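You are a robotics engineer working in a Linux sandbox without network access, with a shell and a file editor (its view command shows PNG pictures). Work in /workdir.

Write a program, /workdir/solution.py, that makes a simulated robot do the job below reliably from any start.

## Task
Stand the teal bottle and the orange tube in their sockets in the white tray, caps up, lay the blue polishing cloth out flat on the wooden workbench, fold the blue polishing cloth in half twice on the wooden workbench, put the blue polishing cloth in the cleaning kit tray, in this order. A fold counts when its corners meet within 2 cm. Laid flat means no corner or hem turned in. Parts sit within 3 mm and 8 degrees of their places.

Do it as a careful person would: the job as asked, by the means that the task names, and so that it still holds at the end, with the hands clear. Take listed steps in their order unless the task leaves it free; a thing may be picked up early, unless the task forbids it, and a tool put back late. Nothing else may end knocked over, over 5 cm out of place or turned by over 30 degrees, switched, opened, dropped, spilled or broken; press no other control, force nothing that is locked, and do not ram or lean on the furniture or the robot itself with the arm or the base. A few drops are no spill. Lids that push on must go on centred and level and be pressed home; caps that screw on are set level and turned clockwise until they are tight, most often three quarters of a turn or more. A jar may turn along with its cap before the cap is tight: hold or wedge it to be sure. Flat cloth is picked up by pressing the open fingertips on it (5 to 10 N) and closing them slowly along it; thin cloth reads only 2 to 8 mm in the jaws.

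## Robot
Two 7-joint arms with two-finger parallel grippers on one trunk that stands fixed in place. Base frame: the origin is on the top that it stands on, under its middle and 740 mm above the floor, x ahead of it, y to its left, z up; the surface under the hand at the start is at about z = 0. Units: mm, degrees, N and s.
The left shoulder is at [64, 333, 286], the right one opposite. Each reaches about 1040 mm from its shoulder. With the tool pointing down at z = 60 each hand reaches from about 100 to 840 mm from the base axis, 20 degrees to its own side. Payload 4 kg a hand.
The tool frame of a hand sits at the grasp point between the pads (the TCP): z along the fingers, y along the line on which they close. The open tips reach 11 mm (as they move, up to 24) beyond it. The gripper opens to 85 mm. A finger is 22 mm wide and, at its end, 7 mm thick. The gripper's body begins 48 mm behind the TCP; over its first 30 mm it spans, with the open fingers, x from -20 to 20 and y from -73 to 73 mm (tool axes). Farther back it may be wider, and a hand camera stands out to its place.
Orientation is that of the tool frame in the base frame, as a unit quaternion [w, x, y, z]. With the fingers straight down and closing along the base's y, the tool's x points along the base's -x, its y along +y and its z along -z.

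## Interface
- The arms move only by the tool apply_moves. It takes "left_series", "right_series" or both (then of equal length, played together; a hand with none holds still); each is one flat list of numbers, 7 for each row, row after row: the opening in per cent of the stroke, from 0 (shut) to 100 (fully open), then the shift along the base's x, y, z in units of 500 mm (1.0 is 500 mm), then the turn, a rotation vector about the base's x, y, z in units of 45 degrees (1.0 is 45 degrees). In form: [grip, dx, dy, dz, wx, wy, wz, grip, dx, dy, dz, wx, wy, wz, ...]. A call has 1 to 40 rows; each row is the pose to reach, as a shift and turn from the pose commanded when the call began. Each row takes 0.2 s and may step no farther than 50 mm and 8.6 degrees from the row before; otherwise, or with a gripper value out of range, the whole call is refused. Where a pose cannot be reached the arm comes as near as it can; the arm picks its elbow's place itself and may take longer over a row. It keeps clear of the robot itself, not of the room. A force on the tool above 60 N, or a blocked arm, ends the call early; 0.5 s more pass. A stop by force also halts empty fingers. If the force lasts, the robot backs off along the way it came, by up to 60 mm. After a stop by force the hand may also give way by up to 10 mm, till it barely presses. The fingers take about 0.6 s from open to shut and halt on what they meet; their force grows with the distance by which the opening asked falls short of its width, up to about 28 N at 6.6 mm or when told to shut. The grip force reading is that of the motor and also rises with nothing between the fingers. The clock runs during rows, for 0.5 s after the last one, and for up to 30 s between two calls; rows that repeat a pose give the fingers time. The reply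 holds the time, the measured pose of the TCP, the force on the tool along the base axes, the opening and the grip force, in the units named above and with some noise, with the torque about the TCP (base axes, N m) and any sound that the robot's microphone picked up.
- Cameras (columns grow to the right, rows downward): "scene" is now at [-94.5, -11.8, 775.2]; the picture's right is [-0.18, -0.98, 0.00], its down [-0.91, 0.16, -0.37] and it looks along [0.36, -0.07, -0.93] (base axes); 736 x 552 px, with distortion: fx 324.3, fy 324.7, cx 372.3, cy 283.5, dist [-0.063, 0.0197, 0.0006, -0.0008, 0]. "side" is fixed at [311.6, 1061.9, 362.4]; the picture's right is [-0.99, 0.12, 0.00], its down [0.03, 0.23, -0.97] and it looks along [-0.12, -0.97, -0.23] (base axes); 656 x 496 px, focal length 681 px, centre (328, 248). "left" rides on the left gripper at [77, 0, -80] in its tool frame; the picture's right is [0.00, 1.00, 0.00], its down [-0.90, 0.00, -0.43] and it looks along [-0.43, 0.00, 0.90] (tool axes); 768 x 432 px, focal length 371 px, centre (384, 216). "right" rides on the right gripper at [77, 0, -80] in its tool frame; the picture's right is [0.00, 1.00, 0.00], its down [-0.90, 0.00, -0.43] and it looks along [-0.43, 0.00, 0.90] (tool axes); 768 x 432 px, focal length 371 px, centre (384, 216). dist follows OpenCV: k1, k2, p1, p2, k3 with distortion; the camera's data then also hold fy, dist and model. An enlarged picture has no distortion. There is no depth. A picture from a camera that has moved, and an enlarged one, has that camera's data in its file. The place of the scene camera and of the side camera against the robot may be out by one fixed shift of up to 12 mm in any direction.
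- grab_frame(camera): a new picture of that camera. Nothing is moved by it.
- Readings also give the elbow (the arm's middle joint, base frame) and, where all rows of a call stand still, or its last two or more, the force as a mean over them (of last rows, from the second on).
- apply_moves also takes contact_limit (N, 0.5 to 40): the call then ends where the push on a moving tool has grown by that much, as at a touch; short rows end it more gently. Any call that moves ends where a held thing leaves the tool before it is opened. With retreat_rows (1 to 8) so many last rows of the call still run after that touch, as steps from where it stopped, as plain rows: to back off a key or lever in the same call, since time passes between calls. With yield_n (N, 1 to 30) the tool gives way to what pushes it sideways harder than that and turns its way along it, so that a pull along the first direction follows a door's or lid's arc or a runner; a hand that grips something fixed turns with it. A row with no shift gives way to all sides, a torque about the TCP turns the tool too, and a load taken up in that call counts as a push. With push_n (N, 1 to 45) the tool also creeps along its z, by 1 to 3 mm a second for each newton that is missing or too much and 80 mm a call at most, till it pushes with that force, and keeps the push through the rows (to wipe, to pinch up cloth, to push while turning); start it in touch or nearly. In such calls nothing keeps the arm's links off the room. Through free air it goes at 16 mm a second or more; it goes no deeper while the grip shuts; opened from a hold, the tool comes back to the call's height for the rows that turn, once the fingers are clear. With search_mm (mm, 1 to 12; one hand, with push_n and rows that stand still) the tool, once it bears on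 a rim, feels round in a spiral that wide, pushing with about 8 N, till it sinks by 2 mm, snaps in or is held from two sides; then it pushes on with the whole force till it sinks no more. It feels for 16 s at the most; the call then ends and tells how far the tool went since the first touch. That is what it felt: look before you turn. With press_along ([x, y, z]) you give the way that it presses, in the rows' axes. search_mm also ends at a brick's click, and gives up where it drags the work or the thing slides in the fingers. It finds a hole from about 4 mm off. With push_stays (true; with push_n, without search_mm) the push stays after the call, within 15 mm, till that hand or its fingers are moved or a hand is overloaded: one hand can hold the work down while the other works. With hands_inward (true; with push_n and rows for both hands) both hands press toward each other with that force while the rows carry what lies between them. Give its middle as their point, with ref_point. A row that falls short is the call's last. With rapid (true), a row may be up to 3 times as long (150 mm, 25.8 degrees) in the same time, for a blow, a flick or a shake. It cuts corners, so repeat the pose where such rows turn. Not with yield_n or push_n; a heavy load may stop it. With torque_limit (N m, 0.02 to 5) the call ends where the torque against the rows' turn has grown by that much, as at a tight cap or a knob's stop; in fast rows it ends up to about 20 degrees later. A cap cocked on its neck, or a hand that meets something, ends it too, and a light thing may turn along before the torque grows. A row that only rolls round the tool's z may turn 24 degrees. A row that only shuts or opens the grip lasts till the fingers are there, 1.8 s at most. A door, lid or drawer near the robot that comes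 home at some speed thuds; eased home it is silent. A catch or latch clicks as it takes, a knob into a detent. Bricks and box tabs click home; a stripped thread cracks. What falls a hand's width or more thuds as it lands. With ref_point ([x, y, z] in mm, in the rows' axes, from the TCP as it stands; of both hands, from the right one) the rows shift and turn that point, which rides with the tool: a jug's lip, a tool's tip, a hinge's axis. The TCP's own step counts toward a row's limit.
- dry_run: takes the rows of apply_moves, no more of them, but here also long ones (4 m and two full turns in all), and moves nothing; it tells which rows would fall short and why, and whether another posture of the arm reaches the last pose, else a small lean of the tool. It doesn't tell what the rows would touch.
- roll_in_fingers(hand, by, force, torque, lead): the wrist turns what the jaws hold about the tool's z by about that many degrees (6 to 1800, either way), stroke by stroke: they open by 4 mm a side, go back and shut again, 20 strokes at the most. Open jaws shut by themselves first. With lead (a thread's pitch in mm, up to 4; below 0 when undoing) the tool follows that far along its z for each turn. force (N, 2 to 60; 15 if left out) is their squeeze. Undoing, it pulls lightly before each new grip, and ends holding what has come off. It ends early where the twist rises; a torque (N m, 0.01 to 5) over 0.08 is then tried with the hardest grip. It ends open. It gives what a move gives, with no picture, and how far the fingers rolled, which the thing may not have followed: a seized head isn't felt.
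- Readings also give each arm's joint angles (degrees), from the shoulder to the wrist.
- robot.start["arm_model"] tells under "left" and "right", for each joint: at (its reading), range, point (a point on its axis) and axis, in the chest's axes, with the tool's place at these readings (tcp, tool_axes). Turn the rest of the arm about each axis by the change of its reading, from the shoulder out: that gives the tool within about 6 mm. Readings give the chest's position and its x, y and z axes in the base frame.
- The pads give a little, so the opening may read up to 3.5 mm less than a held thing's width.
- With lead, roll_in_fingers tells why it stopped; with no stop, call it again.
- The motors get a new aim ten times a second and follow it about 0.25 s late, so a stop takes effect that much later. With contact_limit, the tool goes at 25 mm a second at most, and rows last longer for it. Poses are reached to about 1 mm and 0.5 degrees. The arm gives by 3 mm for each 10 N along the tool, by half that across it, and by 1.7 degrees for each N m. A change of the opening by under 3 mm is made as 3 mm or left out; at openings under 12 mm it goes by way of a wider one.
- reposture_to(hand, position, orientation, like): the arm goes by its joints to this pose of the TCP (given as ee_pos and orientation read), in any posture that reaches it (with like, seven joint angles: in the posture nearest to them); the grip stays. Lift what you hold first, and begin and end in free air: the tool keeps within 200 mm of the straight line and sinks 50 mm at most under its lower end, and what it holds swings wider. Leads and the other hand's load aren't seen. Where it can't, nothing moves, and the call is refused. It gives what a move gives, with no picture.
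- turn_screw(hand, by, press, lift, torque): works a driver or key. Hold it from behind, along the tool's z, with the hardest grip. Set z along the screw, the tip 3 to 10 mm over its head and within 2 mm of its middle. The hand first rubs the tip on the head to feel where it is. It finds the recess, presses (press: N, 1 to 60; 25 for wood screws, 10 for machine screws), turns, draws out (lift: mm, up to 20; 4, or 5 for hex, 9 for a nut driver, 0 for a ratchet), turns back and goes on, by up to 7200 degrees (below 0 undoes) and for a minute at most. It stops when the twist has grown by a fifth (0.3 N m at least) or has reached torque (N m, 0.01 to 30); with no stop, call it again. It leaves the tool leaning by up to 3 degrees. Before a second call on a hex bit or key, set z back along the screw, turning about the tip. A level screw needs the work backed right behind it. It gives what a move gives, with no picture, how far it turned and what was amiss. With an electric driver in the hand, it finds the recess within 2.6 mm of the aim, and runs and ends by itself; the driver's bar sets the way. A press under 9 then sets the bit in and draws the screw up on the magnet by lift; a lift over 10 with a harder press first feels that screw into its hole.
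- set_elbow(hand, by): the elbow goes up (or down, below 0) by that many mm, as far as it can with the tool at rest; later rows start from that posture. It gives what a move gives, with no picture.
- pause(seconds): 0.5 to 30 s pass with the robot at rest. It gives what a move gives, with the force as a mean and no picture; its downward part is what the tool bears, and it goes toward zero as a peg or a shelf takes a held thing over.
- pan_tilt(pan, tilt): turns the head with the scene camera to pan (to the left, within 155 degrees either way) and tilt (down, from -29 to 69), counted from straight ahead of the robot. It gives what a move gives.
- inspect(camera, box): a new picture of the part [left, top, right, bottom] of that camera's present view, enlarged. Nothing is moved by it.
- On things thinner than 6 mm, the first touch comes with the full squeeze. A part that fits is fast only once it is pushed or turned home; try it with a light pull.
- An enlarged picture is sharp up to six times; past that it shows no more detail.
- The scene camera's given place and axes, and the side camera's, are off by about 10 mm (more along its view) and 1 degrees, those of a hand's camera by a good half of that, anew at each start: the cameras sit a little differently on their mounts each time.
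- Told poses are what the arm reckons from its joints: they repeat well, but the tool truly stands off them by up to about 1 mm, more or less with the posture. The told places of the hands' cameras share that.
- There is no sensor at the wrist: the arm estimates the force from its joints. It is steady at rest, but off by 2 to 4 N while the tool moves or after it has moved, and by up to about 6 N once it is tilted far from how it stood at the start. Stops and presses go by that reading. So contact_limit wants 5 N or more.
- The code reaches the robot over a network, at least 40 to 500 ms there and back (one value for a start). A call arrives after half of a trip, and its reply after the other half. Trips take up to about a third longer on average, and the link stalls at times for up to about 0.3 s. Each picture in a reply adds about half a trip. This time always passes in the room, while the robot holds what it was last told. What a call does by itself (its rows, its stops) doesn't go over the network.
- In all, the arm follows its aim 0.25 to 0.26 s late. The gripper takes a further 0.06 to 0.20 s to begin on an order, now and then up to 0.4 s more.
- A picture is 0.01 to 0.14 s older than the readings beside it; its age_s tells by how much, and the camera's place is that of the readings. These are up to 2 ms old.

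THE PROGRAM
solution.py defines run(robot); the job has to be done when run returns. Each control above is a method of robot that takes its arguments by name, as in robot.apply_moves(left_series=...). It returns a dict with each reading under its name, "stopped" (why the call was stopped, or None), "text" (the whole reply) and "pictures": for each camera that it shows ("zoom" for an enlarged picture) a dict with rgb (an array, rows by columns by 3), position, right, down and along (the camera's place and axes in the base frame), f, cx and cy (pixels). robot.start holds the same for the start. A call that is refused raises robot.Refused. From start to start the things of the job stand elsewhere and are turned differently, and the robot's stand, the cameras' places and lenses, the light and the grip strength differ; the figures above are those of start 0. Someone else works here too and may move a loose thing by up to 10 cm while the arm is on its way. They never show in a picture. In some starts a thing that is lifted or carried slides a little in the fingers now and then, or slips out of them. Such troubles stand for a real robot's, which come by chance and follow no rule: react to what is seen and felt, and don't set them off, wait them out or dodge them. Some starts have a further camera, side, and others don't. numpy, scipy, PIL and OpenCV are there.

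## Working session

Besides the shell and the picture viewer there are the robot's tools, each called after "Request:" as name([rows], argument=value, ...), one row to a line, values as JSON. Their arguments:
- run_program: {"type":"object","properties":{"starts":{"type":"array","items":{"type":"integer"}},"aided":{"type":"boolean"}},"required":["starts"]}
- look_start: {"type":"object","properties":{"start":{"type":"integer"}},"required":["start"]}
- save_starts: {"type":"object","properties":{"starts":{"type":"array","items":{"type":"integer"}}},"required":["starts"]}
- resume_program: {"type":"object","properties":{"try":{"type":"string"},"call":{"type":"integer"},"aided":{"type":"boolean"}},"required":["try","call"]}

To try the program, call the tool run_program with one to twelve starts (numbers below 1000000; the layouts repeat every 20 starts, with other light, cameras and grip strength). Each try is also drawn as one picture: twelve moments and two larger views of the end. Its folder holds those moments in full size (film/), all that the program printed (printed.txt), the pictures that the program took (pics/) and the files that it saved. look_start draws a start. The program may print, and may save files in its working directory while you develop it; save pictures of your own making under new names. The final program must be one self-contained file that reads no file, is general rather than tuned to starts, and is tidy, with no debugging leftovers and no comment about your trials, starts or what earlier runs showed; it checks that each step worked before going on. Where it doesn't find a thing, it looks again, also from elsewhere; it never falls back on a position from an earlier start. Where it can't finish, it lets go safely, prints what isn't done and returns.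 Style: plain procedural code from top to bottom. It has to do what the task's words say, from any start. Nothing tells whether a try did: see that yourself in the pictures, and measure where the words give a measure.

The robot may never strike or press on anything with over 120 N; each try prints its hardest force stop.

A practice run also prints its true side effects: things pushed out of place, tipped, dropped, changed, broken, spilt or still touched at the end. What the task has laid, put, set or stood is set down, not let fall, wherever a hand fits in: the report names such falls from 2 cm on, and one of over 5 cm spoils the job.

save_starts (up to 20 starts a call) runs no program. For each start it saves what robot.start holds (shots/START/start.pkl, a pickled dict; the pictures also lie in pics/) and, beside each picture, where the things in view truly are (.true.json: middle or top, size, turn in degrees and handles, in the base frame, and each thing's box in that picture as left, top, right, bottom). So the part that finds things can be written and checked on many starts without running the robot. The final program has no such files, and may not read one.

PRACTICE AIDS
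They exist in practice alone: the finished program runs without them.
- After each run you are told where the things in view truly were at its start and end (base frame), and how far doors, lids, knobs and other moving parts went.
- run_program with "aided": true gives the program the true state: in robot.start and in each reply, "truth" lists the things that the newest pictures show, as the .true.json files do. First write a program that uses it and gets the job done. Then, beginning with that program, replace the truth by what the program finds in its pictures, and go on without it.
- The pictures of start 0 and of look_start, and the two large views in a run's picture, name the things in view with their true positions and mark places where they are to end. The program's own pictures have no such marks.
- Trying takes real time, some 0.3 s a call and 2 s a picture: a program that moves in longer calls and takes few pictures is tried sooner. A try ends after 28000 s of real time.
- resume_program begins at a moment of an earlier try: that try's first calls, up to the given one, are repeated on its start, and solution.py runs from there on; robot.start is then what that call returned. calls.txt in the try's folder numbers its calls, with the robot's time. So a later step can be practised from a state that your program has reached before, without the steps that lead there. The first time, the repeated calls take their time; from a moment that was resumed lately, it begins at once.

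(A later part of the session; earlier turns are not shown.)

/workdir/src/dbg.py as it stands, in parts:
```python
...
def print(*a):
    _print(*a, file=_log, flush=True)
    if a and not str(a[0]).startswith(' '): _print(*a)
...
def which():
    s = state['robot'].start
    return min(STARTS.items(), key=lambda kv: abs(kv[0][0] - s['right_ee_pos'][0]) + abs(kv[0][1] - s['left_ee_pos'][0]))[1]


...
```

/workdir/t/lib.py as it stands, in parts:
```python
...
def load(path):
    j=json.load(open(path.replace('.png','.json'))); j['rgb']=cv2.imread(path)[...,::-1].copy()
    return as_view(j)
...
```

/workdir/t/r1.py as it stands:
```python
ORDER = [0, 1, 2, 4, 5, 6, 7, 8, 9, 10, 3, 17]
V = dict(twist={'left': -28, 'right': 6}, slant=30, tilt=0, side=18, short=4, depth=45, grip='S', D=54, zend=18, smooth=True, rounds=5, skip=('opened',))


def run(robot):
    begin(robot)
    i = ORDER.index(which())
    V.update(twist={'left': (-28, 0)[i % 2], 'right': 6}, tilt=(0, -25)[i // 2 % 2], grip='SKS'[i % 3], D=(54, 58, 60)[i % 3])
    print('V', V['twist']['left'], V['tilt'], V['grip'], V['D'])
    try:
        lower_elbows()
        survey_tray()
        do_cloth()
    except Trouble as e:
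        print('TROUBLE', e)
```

Request:
run_program(starts=[20,21,22,24,25,26,27,28,29,30,23,37], aided=true)

```text
start 20: the program ran to its end; ended at 178 s after 86 calls; force stops 0; side effects: none; picture: runs/034_start20/film.png
truly, at the start (base frame, mm): teal mist bottle middle [478.0, -210.0, 16.0], turned -84.0 degrees; orange swab tube middle [330.0, -205.0, 9.0], turned 0.0 degrees; blue polishing cloth middle [364.0, 90.0, 16.0], its own corners [[296.0, 162.0, 13.0], [351.0, 89.0, 1.0], [385.0, -76.0, 1.0], [431.0, 176.0, 1.0]], 36% lying open; wooden workbench top [339.0, -135.0, 0.0], turned 90.0 degrees; cleaning kit tray top [340.0, -353.0, 4.0], turned 90.0 degrees; cleaning kit tray middle [340.0, -385.0, 15.0], turned -90.0 degrees
truly, at the end (base frame, mm): teal mist bottle middle [479.0, -235.0, 16.0], turned -94.0 degrees; orange swab tube middle [321.0, -205.0, 9.0], turned 0.0 degrees; blue polishing cloth middle [341.0, -333.0, 12.0], its own corners [[397.0, -426.0, 16.0], [383.0, -209.0, 1.0], [401.0, -415.0, 5.0], [419.0, -415.0, 7.0]], 33% lying open; wooden workbench top [339.0, -135.0, 0.0], turned 90.0 degrees; cleaning kit tray top [340.0, -355.0, 4.0], turned 90.0 degrees; cleaning kit tray middle [340.0, -387.0, 15.0], turned -90.0 degrees; purple t-shirt middle [469.0, -717.0, 44.0], its own corners (two of the hem, then the upper outer ends) [[562.0, -709.0, 4.0], [458.0, -736.0, 2.0], [549.0, -589.0, 12.0], [537.0, -777.0, 1.0]], the middle of its top edge [358.0, -686.0, 4.0], 12% lying open
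V -28 -25 S 54
shape [131. 136. 322. 180.] 47 wall 742
corners [(1.2, 384.0, -76.0, 85), (1.2, 429.0, 173.0, -110), (2.9, 329.0, 202.0, -99), (3.4, 288.0, 174.0, -25)]
shape [288. 291. 286. 289.] 11 wall 744
flat 298 196 1 289 -94 7 574 -112 1 574 172 2 sides 277 290 286 284 open 0.97 top 15.0
shape [310. 145. 291. 135.] 18 wall 742
half L 7 -18 0 R 0 -15 0 at 463 194 475 -99
apart 102
held [10.8, 5.2]
nipped x -14 0 0 -3 y 254 0 -14 253 z 1 1 1 11 = 268 / 268 t110
laid x -40 0 2 -1 y 82 0 -16 9 z 4 1 1 25 = 106 / 106 t114
shape [154. 146. 152. 146.] 7 wall 742
quarters x -18 0 0 4 y -14 0 -21 -23 z 17 1 1 9 = 23 / 27 t133
held [5.2]
nipped x -35 0 -11 -10 y -14 0 -6 -7 z 27 0 4 10 = 37 / 46 t146
in tray x 9 0 20 33 y -212 0 -205 -203 z 24 1 5 7 = 212 / 213 t159
smoothed x 14 0 18 36 y -217 0 -206 -206 z 16 1 5 7 = 217 / 217 t175
reach 153
TROUBLE the cloth is not lying folded in the tray

start 21: the program crashed; ended at 0 s after 0 calls; force stops 0; side effects: none; picture: runs/034_start21/film.png
truly, at the start (base frame, mm): teal mist bottle middle [441.0, -202.0, 16.0], turned -94.0 degrees; orange swab tube middle [330.0, -205.0, 9.0], turned 0.0 degrees; blue polishing cloth middle [364.0, 90.0, 16.0], its own corners [[296.0, 162.0, 13.0], [351.0, 89.0, 1.0], [385.0, -77.0, 1.0], [431.0, 175.0, 1.0]], 36% lying open; wooden workbench top [339.0, -135.0, 0.0], turned 90.0 degrees; cleaning kit tray top [340.0, -354.0, 4.0], turned 90.0 degrees; cleaning kit tray middle [340.0, -385.0, 15.0], turned -90.0 degrees
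truly, at the end (base frame, mm): teal mist bottle middle [441.0, -202.0, 16.0], turned -94.0 degrees; orange swab tube middle [330.0, -205.0, 9.0], turned 0.0 degrees; blue polishing cloth middle [364.0, 90.0, 16.0], its own corners [[296.0, 162.0, 13.0], [351.0, 89.0, 1.0], [385.0, -77.0, 1.0], [431.0, 175.0, 1.0]], 36% lying open; wooden workbench top [339.0, -135.0, 0.0], turned 90.0 degrees; cleaning kit tray top [340.0, -354.0, 4.0], turned 90.0 degrees; cleaning kit tray middle [340.0, -385.0, 15.0], turned -90.0 degrees
Traceback (most recent call last):
  File "solution.py", line 1125, in run
    i = ORDER.index(which())
ValueError: 14 is not in list

start 22: the program ran to its end; ended at 161 s after 80 calls; force stops 0; side effects: none; picture: runs/034_start22/film.png
truly, at the start (base frame, mm): teal mist bottle middle [444.0, -187.0, 16.0], turned -95.0 degrees; orange swab tube middle [330.0, -205.0, 9.0], turned 0.0 degrees; blue polishing cloth middle [364.0, 90.0, 16.0], its own corners [[296.0, 162.0, 13.0], [351.0, 89.0, 1.0], [385.0, -76.0, 1.0], [431.0, 176.0, 1.0]], 36% lying open; wooden workbench top [339.0, -135.0, 0.0], turned 90.0 degrees; cleaning kit tray top [340.0, -353.0, 4.0], turned 90.0 degrees; cleaning kit tray middle [340.0, -385.0, 15.0], turned -90.0 degrees
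truly, at the end (base frame, mm): teal mist bottle middle [432.0, -228.0, 16.0], turned -118.0 degrees; orange swab tube middle [330.0, -205.0, 9.0], turned 0.0 degrees; blue polishing cloth middle [335.0, -353.0, 9.0], its own corners [[280.0, -293.0, 18.0], [241.0, -321.0, 5.0], [247.0, -297.0, 5.0], [272.0, -302.0, 21.0]], 26% lying open; wooden workbench top [339.0, -135.0, 0.0], turned 90.0 degrees; cleaning kit tray top [340.0, -353.0, 4.0], turned 90.0 degrees; cleaning kit tray middle [340.0, -385.0, 15.0], turned -90.0 degrees; purple t-shirt middle [469.0, -717.0, 44.0], its own corners (two of the hem, then the upper outer ends) [[562.0, -709.0, 4.0], [458.0, -736.0, 2.0], [549.0, -589.0, 12.0], [537.0, -777.0, 1.0]], the middle of its top edge [358.0, -686.0, 4.0], 12% lying open
V 0 -25 K 58
shape [132. 136. 322. 180.] 46 wall 746
corners [(1.1, 431.0, 176.0, -111), (1.1, 386.0, -75.0, 85), (3.0, 331.0, 205.0, -99), (3.6, 289.0, 175.0, -25)]
shape [290. 294. 287. 289.] 18 wall 746
flat 276 189 2 283 -101 6 568 -95 1 556 167 1 sides 281 290 285 262 open 0.96 top 14.0
shape [300. 131. 294. 132.] 9 wall 746
half L -4 -18 1 R -1 -5 0 at 477 186 475 -108
apart 90
held [10.5, 5.6]
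nipped x -1 0 -1 -6 y 258 0 -5 258 z 0 1 1 15 = 263 / 263 t102
laid x -2 0 0 -8 y 36 0 -4 14 z 9 1 1 24 = 40 / 40 t106
shape [152. 136. 147. 133.] 4 wall 746
quarters x -10 0 0 -5 y -5 0 -7 -1 z 13 1 1 12 = 11 / 16 t126
held [5.9]
nipped x -12 0 -2 -8 y -3 0 -7 -1 z 14 1 1 14 = 12 / 17 t141
in tray x 39 0 6 31 y 28 0 24 19 z 18 5 5 21 = 48 / 49 t160
reach 97
shape [144. 165. 161. 132.] 15 wall 746

start 24: the program ran to its end; ended at 4 s after 2 calls; force stops 0; side effects: none; picture: runs/034_start24/film.png
truly, at the start (base frame, mm): teal mist bottle middle [468.0, -188.0, 16.0], turned -97.0 degrees; orange swab tube middle [330.0, -205.0, 9.0], turned 0.0 degrees; blue polishing cloth middle [364.0, 90.0, 16.0], its own corners [[296.0, 162.0, 13.0], [351.0, 89.0, 1.0], [385.0, -76.0, 1.0], [431.0, 176.0, 1.0]], 36% lying open; wooden workbench top [339.0, -135.0, 0.0], turned 90.0 degrees; cleaning kit tray top [340.0, -353.0, 4.0], turned 90.0 degrees; cleaning kit tray middle [340.0, -385.0, 15.0], turned -90.0 degrees
truly, at the end (base frame, mm): teal mist bottle middle [468.0, -188.0, 16.0], turned -97.0 degrees; orange swab tube middle [330.0, -205.0, 9.0], turned 0.0 degrees; blue polishing cloth middle [364.0, 90.0, 16.0], its own corners [[296.0, 162.0, 13.0], [351.0, 89.0, 1.0], [385.0, -76.0, 1.0], [431.0, 176.0, 1.0]], 36% lying open; wooden workbench top [339.0, -135.0, 0.0], turned 90.0 degrees; cleaning kit tray top [340.0, -353.0, 4.0], turned 90.0 degrees; cleaning kit tray middle [340.0, -385.0, 15.0], turned -90.0 degrees; purple t-shirt middle [469.0, -717.0, 44.0], its own corners (two of the hem, then the upper outer ends) [[562.0, -709.0, 4.0], [458.0, -736.0, 2.0], [549.0, -589.0, 12.0], [537.0, -777.0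, 1.0]], the middle of its top edge [358.0, -686.0, 4.0], 12% lying open
V -28 0 S 60
TROUBLE the robot refused a move: it found no way there; nothing moved

start 25: the program ran to its end; ended at 193 s after 85 calls; force stops 0; side effects: none; picture: runs/034_start25/film.png
truly, at the start (base frame, mm): teal mist bottle middle [422.0, -196.0, 16.0], turned -93.0 degrees; orange swab tube middle [330.0, -205.0, 9.0], turned 0.0 degrees; blue polishing cloth middle [364.0, 90.0, 16.0], its own corners [[296.0, 162.0, 13.0], [351.0, 89.0, 1.0], [385.0, -77.0, 1.0], [431.0, 175.0, 1.0]], 36% lying open; wooden workbench top [339.0, -135.0, 0.0], turned 90.0 degrees; cleaning kit tray top [340.0, -354.0, 4.0], turned 90.0 degrees; cleaning kit tray middle [340.0, -385.0, 15.0], turned -90.0 degrees
truly, at the end (base frame, mm): teal mist bottle middle [416.0, -231.0, 16.0], turned 79.0 degrees; orange swab tube middle [330.0, -205.0, 9.0], turned 0.0 degrees; blue polishing cloth middle [352.0, -349.0, 8.0], its own corners [[402.0, -433.0, 17.0], [390.0, -398.0, 5.0], [398.0, -425.0, 5.0], [396.0, -433.0, 12.0]], 25% lying open; wooden workbench top [339.0, -135.0, 0.0], turned 90.0 degrees; cleaning kit tray top [340.0, -354.0, 4.0], turned 90.0 degrees; cleaning kit tray middle [340.0, -385.0, 15.0], turned -90.0 degrees; purple t-shirt middle [468.0, -718.0, 44.0], its own corners (two of the hem, then the upper outer ends) [[562.0, -710.0, 4.0], [458.0, -737.0, 2.0], [549.0, -589.0, 12.0], [537.0, -777.0, 1.0]], the middle of its top edge [358.0, -686.0, 4.0], 12% lying open
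V 0 0 S 54
shape [131. 141. 323. 176.] 42 wall 744
corners [(1.2, 430.0, 173.0, -110), (1.4, 385.0, -76.0, 85), (2.6, 331.0, 203.0, -99), (3.3, 290.0, 174.0, -26)]
shape [289. 292. 285. 288.] 15 wall 746
flat 275 191 1 282 -98 6 565 -104 10 554 169 1 sides 280 289 283 273 open 0.97 top 14.0
shape [299. 130. 290. 141.] 8 wall 744
half L -4 -16 1 R -2 -10 6 at 477 187 475 -106
apart 89
held [10.4, 5.2]
nipped x 0 0 -1 -7 y 254 0 -9 255 z 1 1 7 18 = 264 / 264 t125
laid x -2 0 -1 -4 y 26 0 -10 11 z 16 1 6 26 = 36 / 37 t130
shape [147. 150. 147. 128.] 4 wall 744
quarters x 0 0 3 -4 y -6 0 -10 -13 z 19 1 2 17 = 13 / 21 t150
held [5.2]
nipped x -20 0 -5 -7 y -18 0 -7 -15 z 40 2 2 26 = 26 / 46 t163
in tray x 11 0 6 5 y -34 0 -26 -30 z 19 5 5 17 = 35 / 38 t176
smoothed x 12 0 8 6 y -35 0 -27 -35 z 17 5 5 12 = 37 / 38 t191
reach 101
shape [150. 154. 147. 127.] 5 wall 744

start 26: the program crashed; ended at 0 s after 0 calls; force stops 0; side effects: none; picture: runs/034_start26/film.png
truly, at the start (base frame, mm): teal mist bottle middle [459.0, -197.0, 16.0], turned -87.0 degrees; orange swab tube middle [330.0, -205.0, 9.0], turned 0.0 degrees; blue polishing cloth middle [364.0, 90.0, 16.0], its own corners [[296.0, 162.0, 13.0], [351.0, 89.0, 1.0], [385.0, -77.0, 1.0], [431.0, 175.0, 1.0]], 36% lying open; wooden workbench top [339.0, -135.0, 0.0], turned 90.0 degrees; cleaning kit tray top [340.0, -354.0, 4.0], turned 90.0 degrees; cleaning kit tray middle [340.0, -385.0, 15.0], turned -90.0 degrees
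truly, at the end (base frame, mm): teal mist bottle middle [459.0, -197.0, 16.0], turned -87.0 degrees; orange swab tube middle [330.0, -205.0, 9.0], turned 0.0 degrees; blue polishing cloth middle [364.0, 90.0, 16.0], its own corners [[296.0, 162.0, 13.0], [351.0, 89.0, 1.0], [385.0, -77.0, 1.0], [431.0, 175.0, 1.0]], 36% lying open; wooden workbench top [339.0, -135.0, 0.0], turned 90.0 degrees; cleaning kit tray top [340.0, -354.0, 4.0], turned 90.0 degrees; cleaning kit tray middle [340.0, -385.0, 15.0], turned -90.0 degrees
Traceback (most recent call last):
  File "solution.py", line 1125, in run
    i = ORDER.index(which())
ValueError: 13 is not in list

start 27: the program ran to its end; ended at 3 s after 2 calls; force stops 0; side effects: none; picture: runs/034_start27/film.png
truly, at the start (base frame, mm): teal mist bottle middle [467.0, -184.0, 16.0], turned -71.0 degrees; orange swab tube middle [330.0, -205.0, 9.0], turned 0.0 degrees; blue polishing cloth middle [364.0, 90.0, 16.0], its own corners [[296.0, 162.0, 13.0], [351.0, 89.0, 1.0], [385.0, -76.0, 1.0], [431.0, 176.0, 1.0]], 36% lying open; wooden workbench top [339.0, -135.0, 0.0], turned 90.0 degrees; cleaning kit tray top [340.0, -353.0, 4.0], turned 90.0 degrees; cleaning kit tray middle [340.0, -385.0, 15.0], turned -90.0 degrees
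truly, at the end (base frame, mm): teal mist bottle middle [467.0, -184.0, 16.0], turned -71.0 degrees; orange swab tube middle [330.0, -205.0, 9.0], turned 0.0 degrees; blue polishing cloth middle [364.0, 90.0, 16.0], its own corners [[296.0, 162.0, 13.0], [351.0, 89.0, 1.0], [385.0, -76.0, 1.0], [431.0, 176.0, 1.0]], 36% lying open; wooden workbench top [339.0, -135.0, 0.0], turned 90.0 degrees; cleaning kit tray top [340.0, -353.0, 4.0], turned 90.0 degrees; cleaning kit tray middle [340.0, -385.0, 15.0], turned -90.0 degrees; purple t-shirt middle [469.0, -717.0, 44.0], its own corners (two of the hem, then the upper outer ends) [[562.0, -709.0, 4.0], [458.0, -736.0, 2.0], [549.0, -589.0, 12.0], [537.0, -777.0, 1.0]], the middle of its top edge [358.0, -686.0, 4.0], 12% lying open
V -28 0 S 60
TROUBLE the robot refused a move: it found no way there; nothing moved

start 28: the program ran to its end; ended at 170 s after 84 calls; force stops 0; side effects: none; picture: runs/034_start28/film.png
truly, at the start (base frame, mm): teal mist bottle middle [463.0, -199.0, 16.0], turned -87.0 degrees; orange swab tube middle [330.0, -205.0, 9.0], turned 0.0 degrees; blue polishing cloth middle [364.0, 90.0, 16.0], its own corners [[296.0, 162.0, 13.0], [351.0, 89.0, 1.0], [385.0, -76.0, 1.0], [431.0, 176.0, 1.0]], 36% lying open; wooden workbench top [339.0, -135.0, 0.0], turned 90.0 degrees; cleaning kit tray top [340.0, -353.0, 4.0], turned 90.0 degrees; cleaning kit tray middle [340.0, -385.0, 15.0], turned -90.0 degrees
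truly, at the end (base frame, mm): teal mist bottle middle [460.0, -236.0, 16.0], turned -99.0 degrees; orange swab tube middle [330.0, -205.0, 9.0], turned 0.0 degrees; blue polishing cloth middle [343.0, -357.0, 10.0], its own corners [[408.0, -424.0, 14.0], [404.0, -402.0, 5.0], [403.0, -416.0, 5.0], [407.0, -423.0, 10.0]], 23% lying open; wooden workbench top [339.0, -135.0, 0.0], turned 90.0 degrees; cleaning kit tray top [340.0, -353.0, 4.0], turned 90.0 degrees; cleaning kit tray middle [340.0, -385.0, 15.0], turned -90.0 degrees; purple t-shirt middle [469.0, -717.0, 44.0], its own corners (two of the hem, then the upper outer ends) [[562.0, -709.0, 4.0], [458.0, -736.0, 2.0], [549.0, -589.0, 12.0], [537.0, -777.0, 1.0]], the middle of its top edge [358.0, -686.0, 4.0], 12% lying open
V 0 0 S 60
shape [131. 138. 321. 178.] 44 wall 746
corners [(1.1, 430.0, 172.0, -110), (1.2, 385.0, -77.0, 86), (2.7, 331.0, 201.0, -99), (3.7, 290.0, 172.0, -25)]
shape [290. 290. 284. 288.] 13 wall 744
flat 274 190 2 281 -97 6 566 -96 1 554 170 1 sides 281 287 285 266 open 0.98 top 12.0
shape [300. 130. 290. 134.] 10 wall 744
half L -3 -16 1 R 0 -9 0 at 476 191 475 -101
apart 90
held [6.2, 5.1]
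nipped x -2 0 0 -12 y 248 0 -9 248 z 1 1 1 16 = 257 / 257 t113
laid x -7 0 1 -12 y 19 0 -8 6 z 15 1 1 24 = 28 / 31 t117
shape [149. 133. 140. 134.] 5 wall 744
quarters x -6 0 0 -7 y -12 0 -13 -11 z 17 1 1 10 = 13 / 20 t136
held [3.9]
nipped x -10 0 -5 -8 y -13 0 -4 -10 z 30 0 1 13 = 16 / 34 t144
in tray x 5 0 5 4 y -17 0 -11 -16 z 23 5 5 14 = 17 / 25 t156
smoothed x 4 0 -1 3 y -22 0 -14 -21 z 14 5 5 10 = 22 / 24 t169
reach 83
shape [155. 134. 145. 130.] 6 wall 744

start 29: the program ran to its end; ended at 187 s after 86 calls; force stops 0; side effects: none; picture: runs/034_start29/film.png
truly, at the start (base frame, mm): teal mist bottle middle [476.0, -201.0, 16.0], turned -79.0 degrees; orange swab tube middle [330.0, -205.0, 9.0], turned 0.0 degrees; blue polishing cloth middle [364.0, 90.0, 16.0], its own corners [[296.0, 162.0, 13.0], [351.0, 89.0, 1.0], [385.0, -76.0, 1.0], [431.0, 176.0, 1.0]], 36% lying open; wooden workbench top [339.0, -135.0, 0.0], turned 90.0 degrees; cleaning kit tray top [340.0, -353.0, 4.0], turned 90.0 degrees; cleaning kit tray middle [340.0, -385.0, 15.0], turned -90.0 degrees
truly, at the end (base frame, mm): teal mist bottle middle [476.0, -237.0, 16.0], turned -93.0 degrees; orange swab tube middle [330.0, -205.0, 9.0], turned 0.0 degrees; blue polishing cloth middle [342.0, -358.0, 10.0], its own corners [[412.0, -412.0, 21.0], [394.0, -399.0, 5.0], [418.0, -425.0, 5.0], [407.0, -418.0, 17.0]], 25% lying open; wooden workbench top [339.0, -135.0, 0.0], turned 90.0 degrees; cleaning kit tray top [340.0, -354.0, 4.0], turned 90.0 degrees; cleaning kit tray middle [340.0, -386.0, 15.0], turned -90.0 degrees; purple t-shirt middle [469.0, -717.0, 44.0], its own corners (two of the hem, then the upper outer ends) [[562.0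, -709.0, 4.0], [458.0, -736.0, 2.0], [549.0, -589.0, 12.0], [537.0, -777.0, 1.0]], the middle of its top edge [358.0, -686.0, 4.0], 12% lying open
V -28 0 S 54
shape [131. 138. 323. 180.] 45 wall 742
corners [(1.1, 428.0, 176.0, -110), (1.2, 384.0, -73.0, 85), (2.9, 328.0, 206.0, -99), (3.4, 287.0, 177.0, -25)]
shape [289. 291. 288. 287.] 16 wall 742
flat 291 191 1 287 -98 7 573 -109 1 568 172 1 sides 278 289 286 281 open 0.97 top 13.0
shape [299. 133. 291. 131.] 8 wall 742
half L -5 -10 1 R 0 -5 0 at 476 186 475 -106
apart 92
held [6.4, 5.3]
nipped x 0 0 -1 -11 y 252 0 -5 252 z 3 1 1 9 = 257 / 257 t122
laid x -1 0 0 -11 y 25 0 -7 20 z 16 1 1 20 = 32 / 35 t127
shape [161. 153. 141. 126.] 5 wall 742
quarters x -2 0 1 -7 y -2 0 -12 -5 z 14 1 1 12 = 12 / 16 t147
held [3.5]
nipped x 8 0 -7 -3 y 5 0 -6 -6 z 32 1 1 40 = 18 / 39 t157
in tray x 15 0 24 14 y -7 0 -24 -20 z 27 5 5 22 = 33 / 33 t170
smoothed x 18 0 24 13 y -13 0 -26 -19 z 21 5 5 17 = 35 / 35 t185
reach 84
shape [154. 156. 147. 124.] 7 wall 742

start 30: the program ran to its end; ended at 169 s after 82 calls; force stops 0; side effects: none; picture: runs/034_start30/film.png
truly, at the start (base frame, mm): teal mist bottle middle [461.0, -196.0, 16.0], turned -100.0 degrees; orange swab tube middle [330.0, -205.0, 9.0], turned 0.0 degrees; blue polishing cloth middle [364.0, 90.0, 16.0], its own corners [[296.0, 162.0, 13.0], [351.0, 89.0, 1.0], [385.0, -77.0, 1.0], [431.0, 175.0, 1.0]], 36% lying open; wooden workbench top [339.0, -135.0, 0.0], turned 90.0 degrees; cleaning kit tray top [340.0, -354.0, 4.0], turned 90.0 degrees; cleaning kit tray middle [340.0, -385.0, 15.0], turned -90.0 degrees
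truly, at the end (base frame, mm): teal mist bottle middle [455.0, -238.0, 16.0], turned 80.0 degrees; orange swab tube middle [330.0, -205.0, 9.0], turned 0.0 degrees; blue polishing cloth middle [330.0, -356.0, 20.0], its own corners [[272.0, -314.0, 14.0], [339.0, -417.0, 9.0], [263.0, -330.0, 5.0], [263.0, -313.0, 20.0]], 18% lying open; wooden workbench top [339.0, -135.0, 0.0], turned 90.0 degrees; cleaning kit tray top [340.0, -355.0, 4.0], turned 90.0 degrees; cleaning kit tray middle [340.0, -387.0, 15.0], turned -90.0 degrees; purple t-shirt middle [468.0, -718.0, 44.0], its own corners (two of the hem, then the upper outer ends) [[562.0, -710.0, 4.0], [458.0, -737.0, 2.0], [549.0, -589.0, 12.0], [537.0, -777.0, 1.0]], the middle of its top edge [358.0, -686.0, 4.0], 12% lying open
V 0 0 K 58
shape [131. 139. 323. 178.] 43 wall 740
corners [(1.0, 427.0, 175.0, -110), (1.1, 384.0, -75.0, 86), (2.5, 328.0, 205.0, -98), (3.4, 287.0, 176.0, -25)]
shape [292. 292. 283. 286.] 15 wall 740
flat 278 182 3 287 -105 6 570 -106 1 557 166 1 sides 279 287 283 272 open 0.96 top 13.0
shape [283. 152. 311. 136.] 23 wall 742
half L 22 -25 0 R 1 -15 0 at 467 192 475 -100
apart 112
held [2.0, 3.1]
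nipped x -28 0 3 8 y 290 0 -16 246 z 1 1 1 1 = 307 / 307 t107
laid x -74 0 7 -13 y 86 0 -16 18 z 14 1 1 13 = 130 / 130 t111
shape [157. 157. 143. 164.] 10 wall 742
quarters x -34 0 10 -4 y -33 0 -19 -18 z 4 1 1 20 = 47 / 47 t130
held [2.7]
nipped x -36 0 10 -5 y -31 0 -19 -18 z 4 1 1 20 = 47 / 47 t146
in tray x -67 0 -76 -76 y 103 0 87 104 z 14 9 5 20 = 128 / 129 t165
reach 80
shape [148. 144.  99. 117.] 19 wall 742
TROUBLE the cloth is not lying folded in the tray

start 23: the program crashed; ended at 0 s after 0 calls; force stops 0; side effects: none; picture: runs/034_start23/film.png
truly, at the start (base frame, mm): teal mist bottle middle [437.0, -156.0, 16.0], turned -85.0 degrees; orange swab tube middle [330.0, -155.0, 9.0], turned 0.0 degrees; blue polishing cloth middle [364.0, 140.0, 16.0], its own corners [[296.0, 212.0, 13.0], [351.0, 139.0, 1.0], [385.0, -27.0, 1.0], [431.0, 225.0, 1.0]], 36% lying open; wooden workbench top [339.0, -85.0, 0.0], turned 90.0 degrees; cleaning kit tray top [340.0, -304.0, 4.0], turned 90.0 degrees; cleaning kit tray middle [340.0, -335.0, 15.0], turned -90.0 degrees
truly, at the end (base frame, mm): teal mist bottle middle [437.0, -156.0, 16.0], turned -85.0 degrees; orange swab tube middle [330.0, -155.0, 9.0], turned 0.0 degrees; blue polishing cloth middle [364.0, 140.0, 16.0], its own corners [[296.0, 212.0, 13.0], [351.0, 139.0, 1.0], [385.0, -27.0, 1.0], [431.0, 225.0, 1.0]], 36% lying open; wooden workbench top [339.0, -85.0, 0.0], turned 90.0 degrees; cleaning kit tray top [340.0, -304.0, 4.0], turned 90.0 degrees; cleaning kit tray middle [340.0, -335.0, 15.0], turned -90.0 degrees
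Traceback (most recent call last):
  File "solution.py", line 1125, in run
    i = ORDER.index(which())
ValueError: 15 is not in list

start 37: the program crashed; ended at 0 s after 0 calls; force stops 0; side effects: none; picture: runs/034_start37/film.png
truly, at the start (base frame, mm): teal mist bottle middle [364.0, -238.0, 16.0], turned -89.0 degrees; orange swab tube middle [280.0, -255.0, 9.0], turned 0.0 degrees; blue polishing cloth middle [314.0, 40.0, 16.0], its own corners [[246.0, 112.0, 13.0], [301.0, 39.0, 1.0], [335.0, -127.0, 1.0], [381.0, 125.0, 1.0]], 36% lying open; wooden workbench top [289.0, -185.0, 0.0], turned 90.0 degrees; cleaning kit tray top [290.0, -403.0, 4.0], turned 90.0 degrees
truly, at the end (base frame, mm): teal mist bottle middle [364.0, -238.0, 16.0], turned -89.0 degrees; orange swab tube middle [280.0, -255.0, 9.0], turned 0.0 degrees; blue polishing cloth middle [314.0, 40.0, 16.0], its own corners [[246.0, 112.0, 13.0], [301.0, 39.0, 1.0], [335.0, -127.0, 1.0], [381.0, 125.0, 1.0]], 36% lying open; wooden workbench top [289.0, -185.0, 0.0], turned 90.0 degrees; cleaning kit tray top [290.0, -403.0, 4.0], turned 90.0 degrees
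Traceback (most recent call last):
  File "solution.py", line 1125, in run
    i = ORDER.index(which())
ValueError: 14 is not in list
```

Request:
save_starts(starts=[24,27,41,42,43,45,46,48,49,50,51,52,53,54,55,56,57,58,59,77])

```text
shots/24: start.pkl, pics/000_scene.true.json, pics/000_right.true.json, pics/000_left.true.json, pics/000_side.true.json
shots/27: start.pkl, pics/000_scene.true.json, pics/000_right.true.json, pics/000_left.true.json, pics/000_side.true.json
shots/41: start.pkl, pics/000_scene.true.json, pics/000_right.true.json, pics/000_left.true.json, pics/000_side.true.json
shots/42: start.pkl, pics/000_scene.true.json, pics/000_right.true.json, pics/000_left.true.json, pics/000_side.true.json
shots/43: start.pkl, pics/000_scene.true.json, pics/000_right.true.json, pics/000_left.true.json, pics/000_side.true.json
shots/45: start.pkl, pics/000_scene.true.json, pics/000_right.true.json, pics/000_left.true.json, pics/000_side.true.json
shots/46: start.pkl, pics/000_scene.true.json, pics/000_right.true.json, pics/000_left.true.json, pics/000_side.true.json
shots/48: start.pkl, pics/000_scene.true.json, pics/000_right.true.json, pics/000_left.true.json, pics/000_side.true.json
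shots/49: start.pkl, pics/000_scene.true.json, pics/000_right.true.json, pics/000_left.true.json, pics/000_side.true.json
shots/50: start.pkl, pics/000_scene.true.json, pics/000_right.true.json, pics/000_left.true.json, pics/000_side.true.json
shots/51: start.pkl, pics/000_scene.true.json, pics/000_right.true.json, pics/000_left.true.json, pics/000_side.true.json
shots/52: start.pkl, pics/000_scene.true.json, pics/000_right.true.json, pics/000_left.true.json, pics/000_side.true.json
shots/53: start.pkl, pics/000_scene.true.json, pics/000_right.true.json, pics/000_left.true.json, pics/000_side.true.json
shots/54: start.pkl, pics/000_scene.true.json, pics/000_right.true.json, pics/000_left.true.json, pics/000_side.true.json
shots/55: start.pkl, pics/000_scene.true.json, pics/000_right.true.json, pics/000_left.true.json, pics/000_side.true.json
shots/56: start.pkl, pics/000_scene.true.json, pics/000_right.true.json, pics/000_left.true.json, pics/000_side.true.json
shots/57: start.pkl, pics/000_scene.true.json, pics/000_right.true.json, pics/000_left.true.json, pics/000_side.true.json
shots/58: start.pkl, pics/000_scene.true.json, pics/000_right.true.json, pics/000_left.true.json, pics/000_side.true.json
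shots/59: start.pkl, pics/000_scene.true.json, pics/000_right.true.json, pics/000_left.true.json, pics/000_side.true.json
shots/77: start.pkl, pics/000_scene.true.json, pics/000_right.true.json, pics/000_left.true.json, pics/000_side.true.json
```

```bash
cd /workdir
cat runs/034_start24/log.txt runs/034_start24/calls.txt | cut -c1-400; python3 - <<'EOF'
import pickle,glob,numpy as np
np.set_printoptions(precision=0,suppress=True,linewidth=200)
for d in sorted(glob.glob('/workdir/shots/*'),key=lambda d:int(d.split('/')[-1])):
    s=pickle.load(open(d+'/start.pkl','rb'))
    print(d.split('/')[-1],*[f"{np.array(s[h+'_ee_pos'])}{np.array(s[h+'_joint angles'])}" for h in ('left','right')])
EOF
```

```text
V -28 0 S 60
  t4 l p[230 520 200] g85.1 F[-1  0 -2] el693 r p[ 229 -520  200] g85.1 F[-1  3  2] el706 
TROUBLE the robot refused a move: it found no way there; nothing moved
1 3.5 s apply_moves
0 [278. 253. 334.][ 55. -13.  27. 112.   6.  80. 151.] [ 447. -109.  218.][  9.  27. -31.  93.  15.  64. 137.]
1 [453. 300. 218.][-42.  36. -72. 102.  36.  70. 139.] [452. -80. 218.][ 16.  28. -24.  90.  12.  65. 137.]
2 [486. 396. 219.][  28.   28.   55.   98.  -25.   67. -146.] [460. -27. 218.][ 27.  31. -17.  82.   9.  68. 135.]
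3 [452. 522. 218.][   3.   26.   43.   97.  -19.   65. -135.] [376.   4. 218.][ 45.  25.  -2.  91.   1.  64. 133.]
4 [422. 342. 256.][  41.   14.   54.  106.  -12.   66. -163.] [452. -83. 218.][ 16.  28. -24.  90.  12.  65. 137.]
5 [402. 365. 286.][-129.  -42.  -74.  102.  -41.   92. -121.] [450. -95. 241.][ 11.  26. -29.  89.  13.  68. 137.]
6 [467. 392. 253.][-54.  35. -72.  95.  34.  76. 155.] [458. -43. 218.][ 24.  30. -18.  84.  10.  67. 136.]
7 [301. 226. 336.][ -5.  -6. -24. 106.  -3.  79. 161.] [453. -77. 218.][ 16.  28. -25.  89.  12.  66. 136.]
8 [416. 350. 242.][-57.  43. -93. 105.  44.  81. 134.] [456. -60. 218.][ 21.  29. -20.  87.  10.  66. 137.]
9 [491. 390. 218.][  28.   29.   54.   97.  -25.   67. -147.] [451. -86. 218.][ 15.  28. -26.  90.  13.  65. 137.]
10 [496. 384. 218.][  29.   29.   55.   97.  -26.   68. -148.] [455. -65. 218.][ 19.  29. -23.  88.  12.  66. 136.]
11 [453. 301. 218.][-39.  31. -64. 102.  30.  66. 146.] [ 449. -100.  218.][ 11.  27. -29.  92.  14.  64. 137.]
12 [457. 295. 218.][-36.  29. -60. 101.  28.  65. 147.] [375. -37. 278.][ 39.  18.  -5.  90.   2.  72. 136.]
13 [512. 480. 262.][-56.  44. -75.  81.  43.  86. 163.] [375. -22. 262.][ 41.  20.  -4.  90.   2.  70. 134.]
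14 [453. 300. 218.][-44.  46. -86. 102.  47.  79. 128.] [373. -43. 260.][ 38.  19.  -6.  93.   2.  68. 136.]
15 [450. 304. 218.][-45.  46. -86. 102.  47.  78. 129.] [458. -47. 218.][ 24.  30. -18.  85.  10.  67. 137.]
16 [460. 289. 218.][-39.  34. -69. 101.  34.  69. 140.] [376. -17. 270.][ 43.  20.  -2.  88.   1.  71. 135.]
17 [403. 221. 218.][-12.  17. -37. 108.  12.  59. 150.] [ 362. -102.  218.][ 20.  17. -21. 106.   7.  59. 136.]
18 [473. 412. 219.][  20.   24.   45.  100.  -18.   64. -150.] [454. -70. 218.][ 18.  29. -23.  88.  12.  66. 136.]
19 [459. 291. 257.][-42.  52. -97.  96.  51.  92. 123.] [371. -63. 255.][ 30.  17. -13.  96.   4.  67. 135.]
24 [486. 384. 218.][  40.   39.   78.   99.  -39.   75. -134.] [452. -86. 218.][ 17.  27. -22.  90.  11.  65. 138.]
27 [494. 387. 218.][  38.   39.   77.   97.  -40.   76. -134.] [448. -99. 218.][ 12.  27. -27.  92.  13.  64. 137.]
41 [427. 336. 260.][-52.  26. -73. 102.  27.  72. 152.] [453. -80. 218.][ 17.  28. -24.  89.  12.  65. 137.]
42 [496. 367. 219.][  30.   28.   52.   97.  -24.   67. -152.] [459. -24. 239.][ 30.  30. -13.  80.   7.  71. 137.]
43 [409. 358. 276.][-56.  18. -65. 102.  17.  71. 166.] [460.  -1. 218.][ 36.  32.  -5.  79.   3.  69. 138.]
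45 [455. 297. 218.][-44.  46. -86. 102.  47.  79. 128.] [450. -94. 257.][ 40.  22.  13.  88.  -5.  70. 154.]
46 [294. 235. 338.][ 78. -13.  44. 109.  10.  81. 144.] [452. -84. 275.][ -8.  52. -91.  82.  52.  96. 104.]
48 [502. 375. 218.][  29.   30.   53.   96.  -25.   68. -150.] [452. -83. 218.][ 16.  28. -24.  90.  12.  65. 137.]
49 [460. 427. 297.][115. -48.  80.  92.  47.  95. 146.] [369. -74. 285.][ 28.  15. -14.  94.   4.  72. 137.]
50 [273. 259. 321.][ 83. -21.  44. 115.  14.  80. 137.] [450. -93. 218.][ 13.  27. -27.  91.  13.  65. 137.]
51 [474. 410. 254.][  36.   31.   72.   96.  -30.   76. -138.] [452. -85. 218.][ 16.  28. -24.  90.  12.  65. 137.]
52 [469. 348. 218.][  40.   28.   63.  102.  -27.   67. -149.] [455. -67. 219.][ 19.  29. -22.  88.  12.  66. 136.]
53 [509. 474. 265.][  21.   35.   67.   85.  -32.   81. -133.] [374. -32. 259.][ 39.  20.  -6.  92.   2.  69. 135.]
54 [437. 323. 248.][-46.  26. -66. 102.  25.  69. 153.] [ 449. -101.  250.][ 18.  23. -18.  89.   7.  69. 143.]
55 [503. 405. 218.][  24.   30.   52.   95.  -25.   68. -146.] [459. -24. 218.][ 28.  32. -16.  82.   9.  68. 135.]
56 [437. 381. 276.][-59.  31. -78.  97.  31.  78. 155.] [459. -24. 243.][ 29.  30. -13.  79.   7.  72. 137.]
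57 [444. 314. 269.][128. -48.  80. 101.  47.  90. 127.] [ 360. -108.  218.][ 18.  16. -23. 106.   8.  59. 136.]
58 [497. 397. 218.][  13.   24.   32.   96.  -14.   64. -158.] [458. -41. 218.][ 25.  30. -18.  84.  10.  67. 136.]
59 [304. 221. 297.][ 69.  -7.  41. 114.   5.  72. 150.] [372. -63. 283.][ 32.  16. -11.  93.   3.  72. 136.]
77 [537. 323. 262.][-38.  50. -84.  81.  50.  91. 138.] [363. -99. 261.][ 36.  13.  -1. 101.   0.  66. 143.]
```

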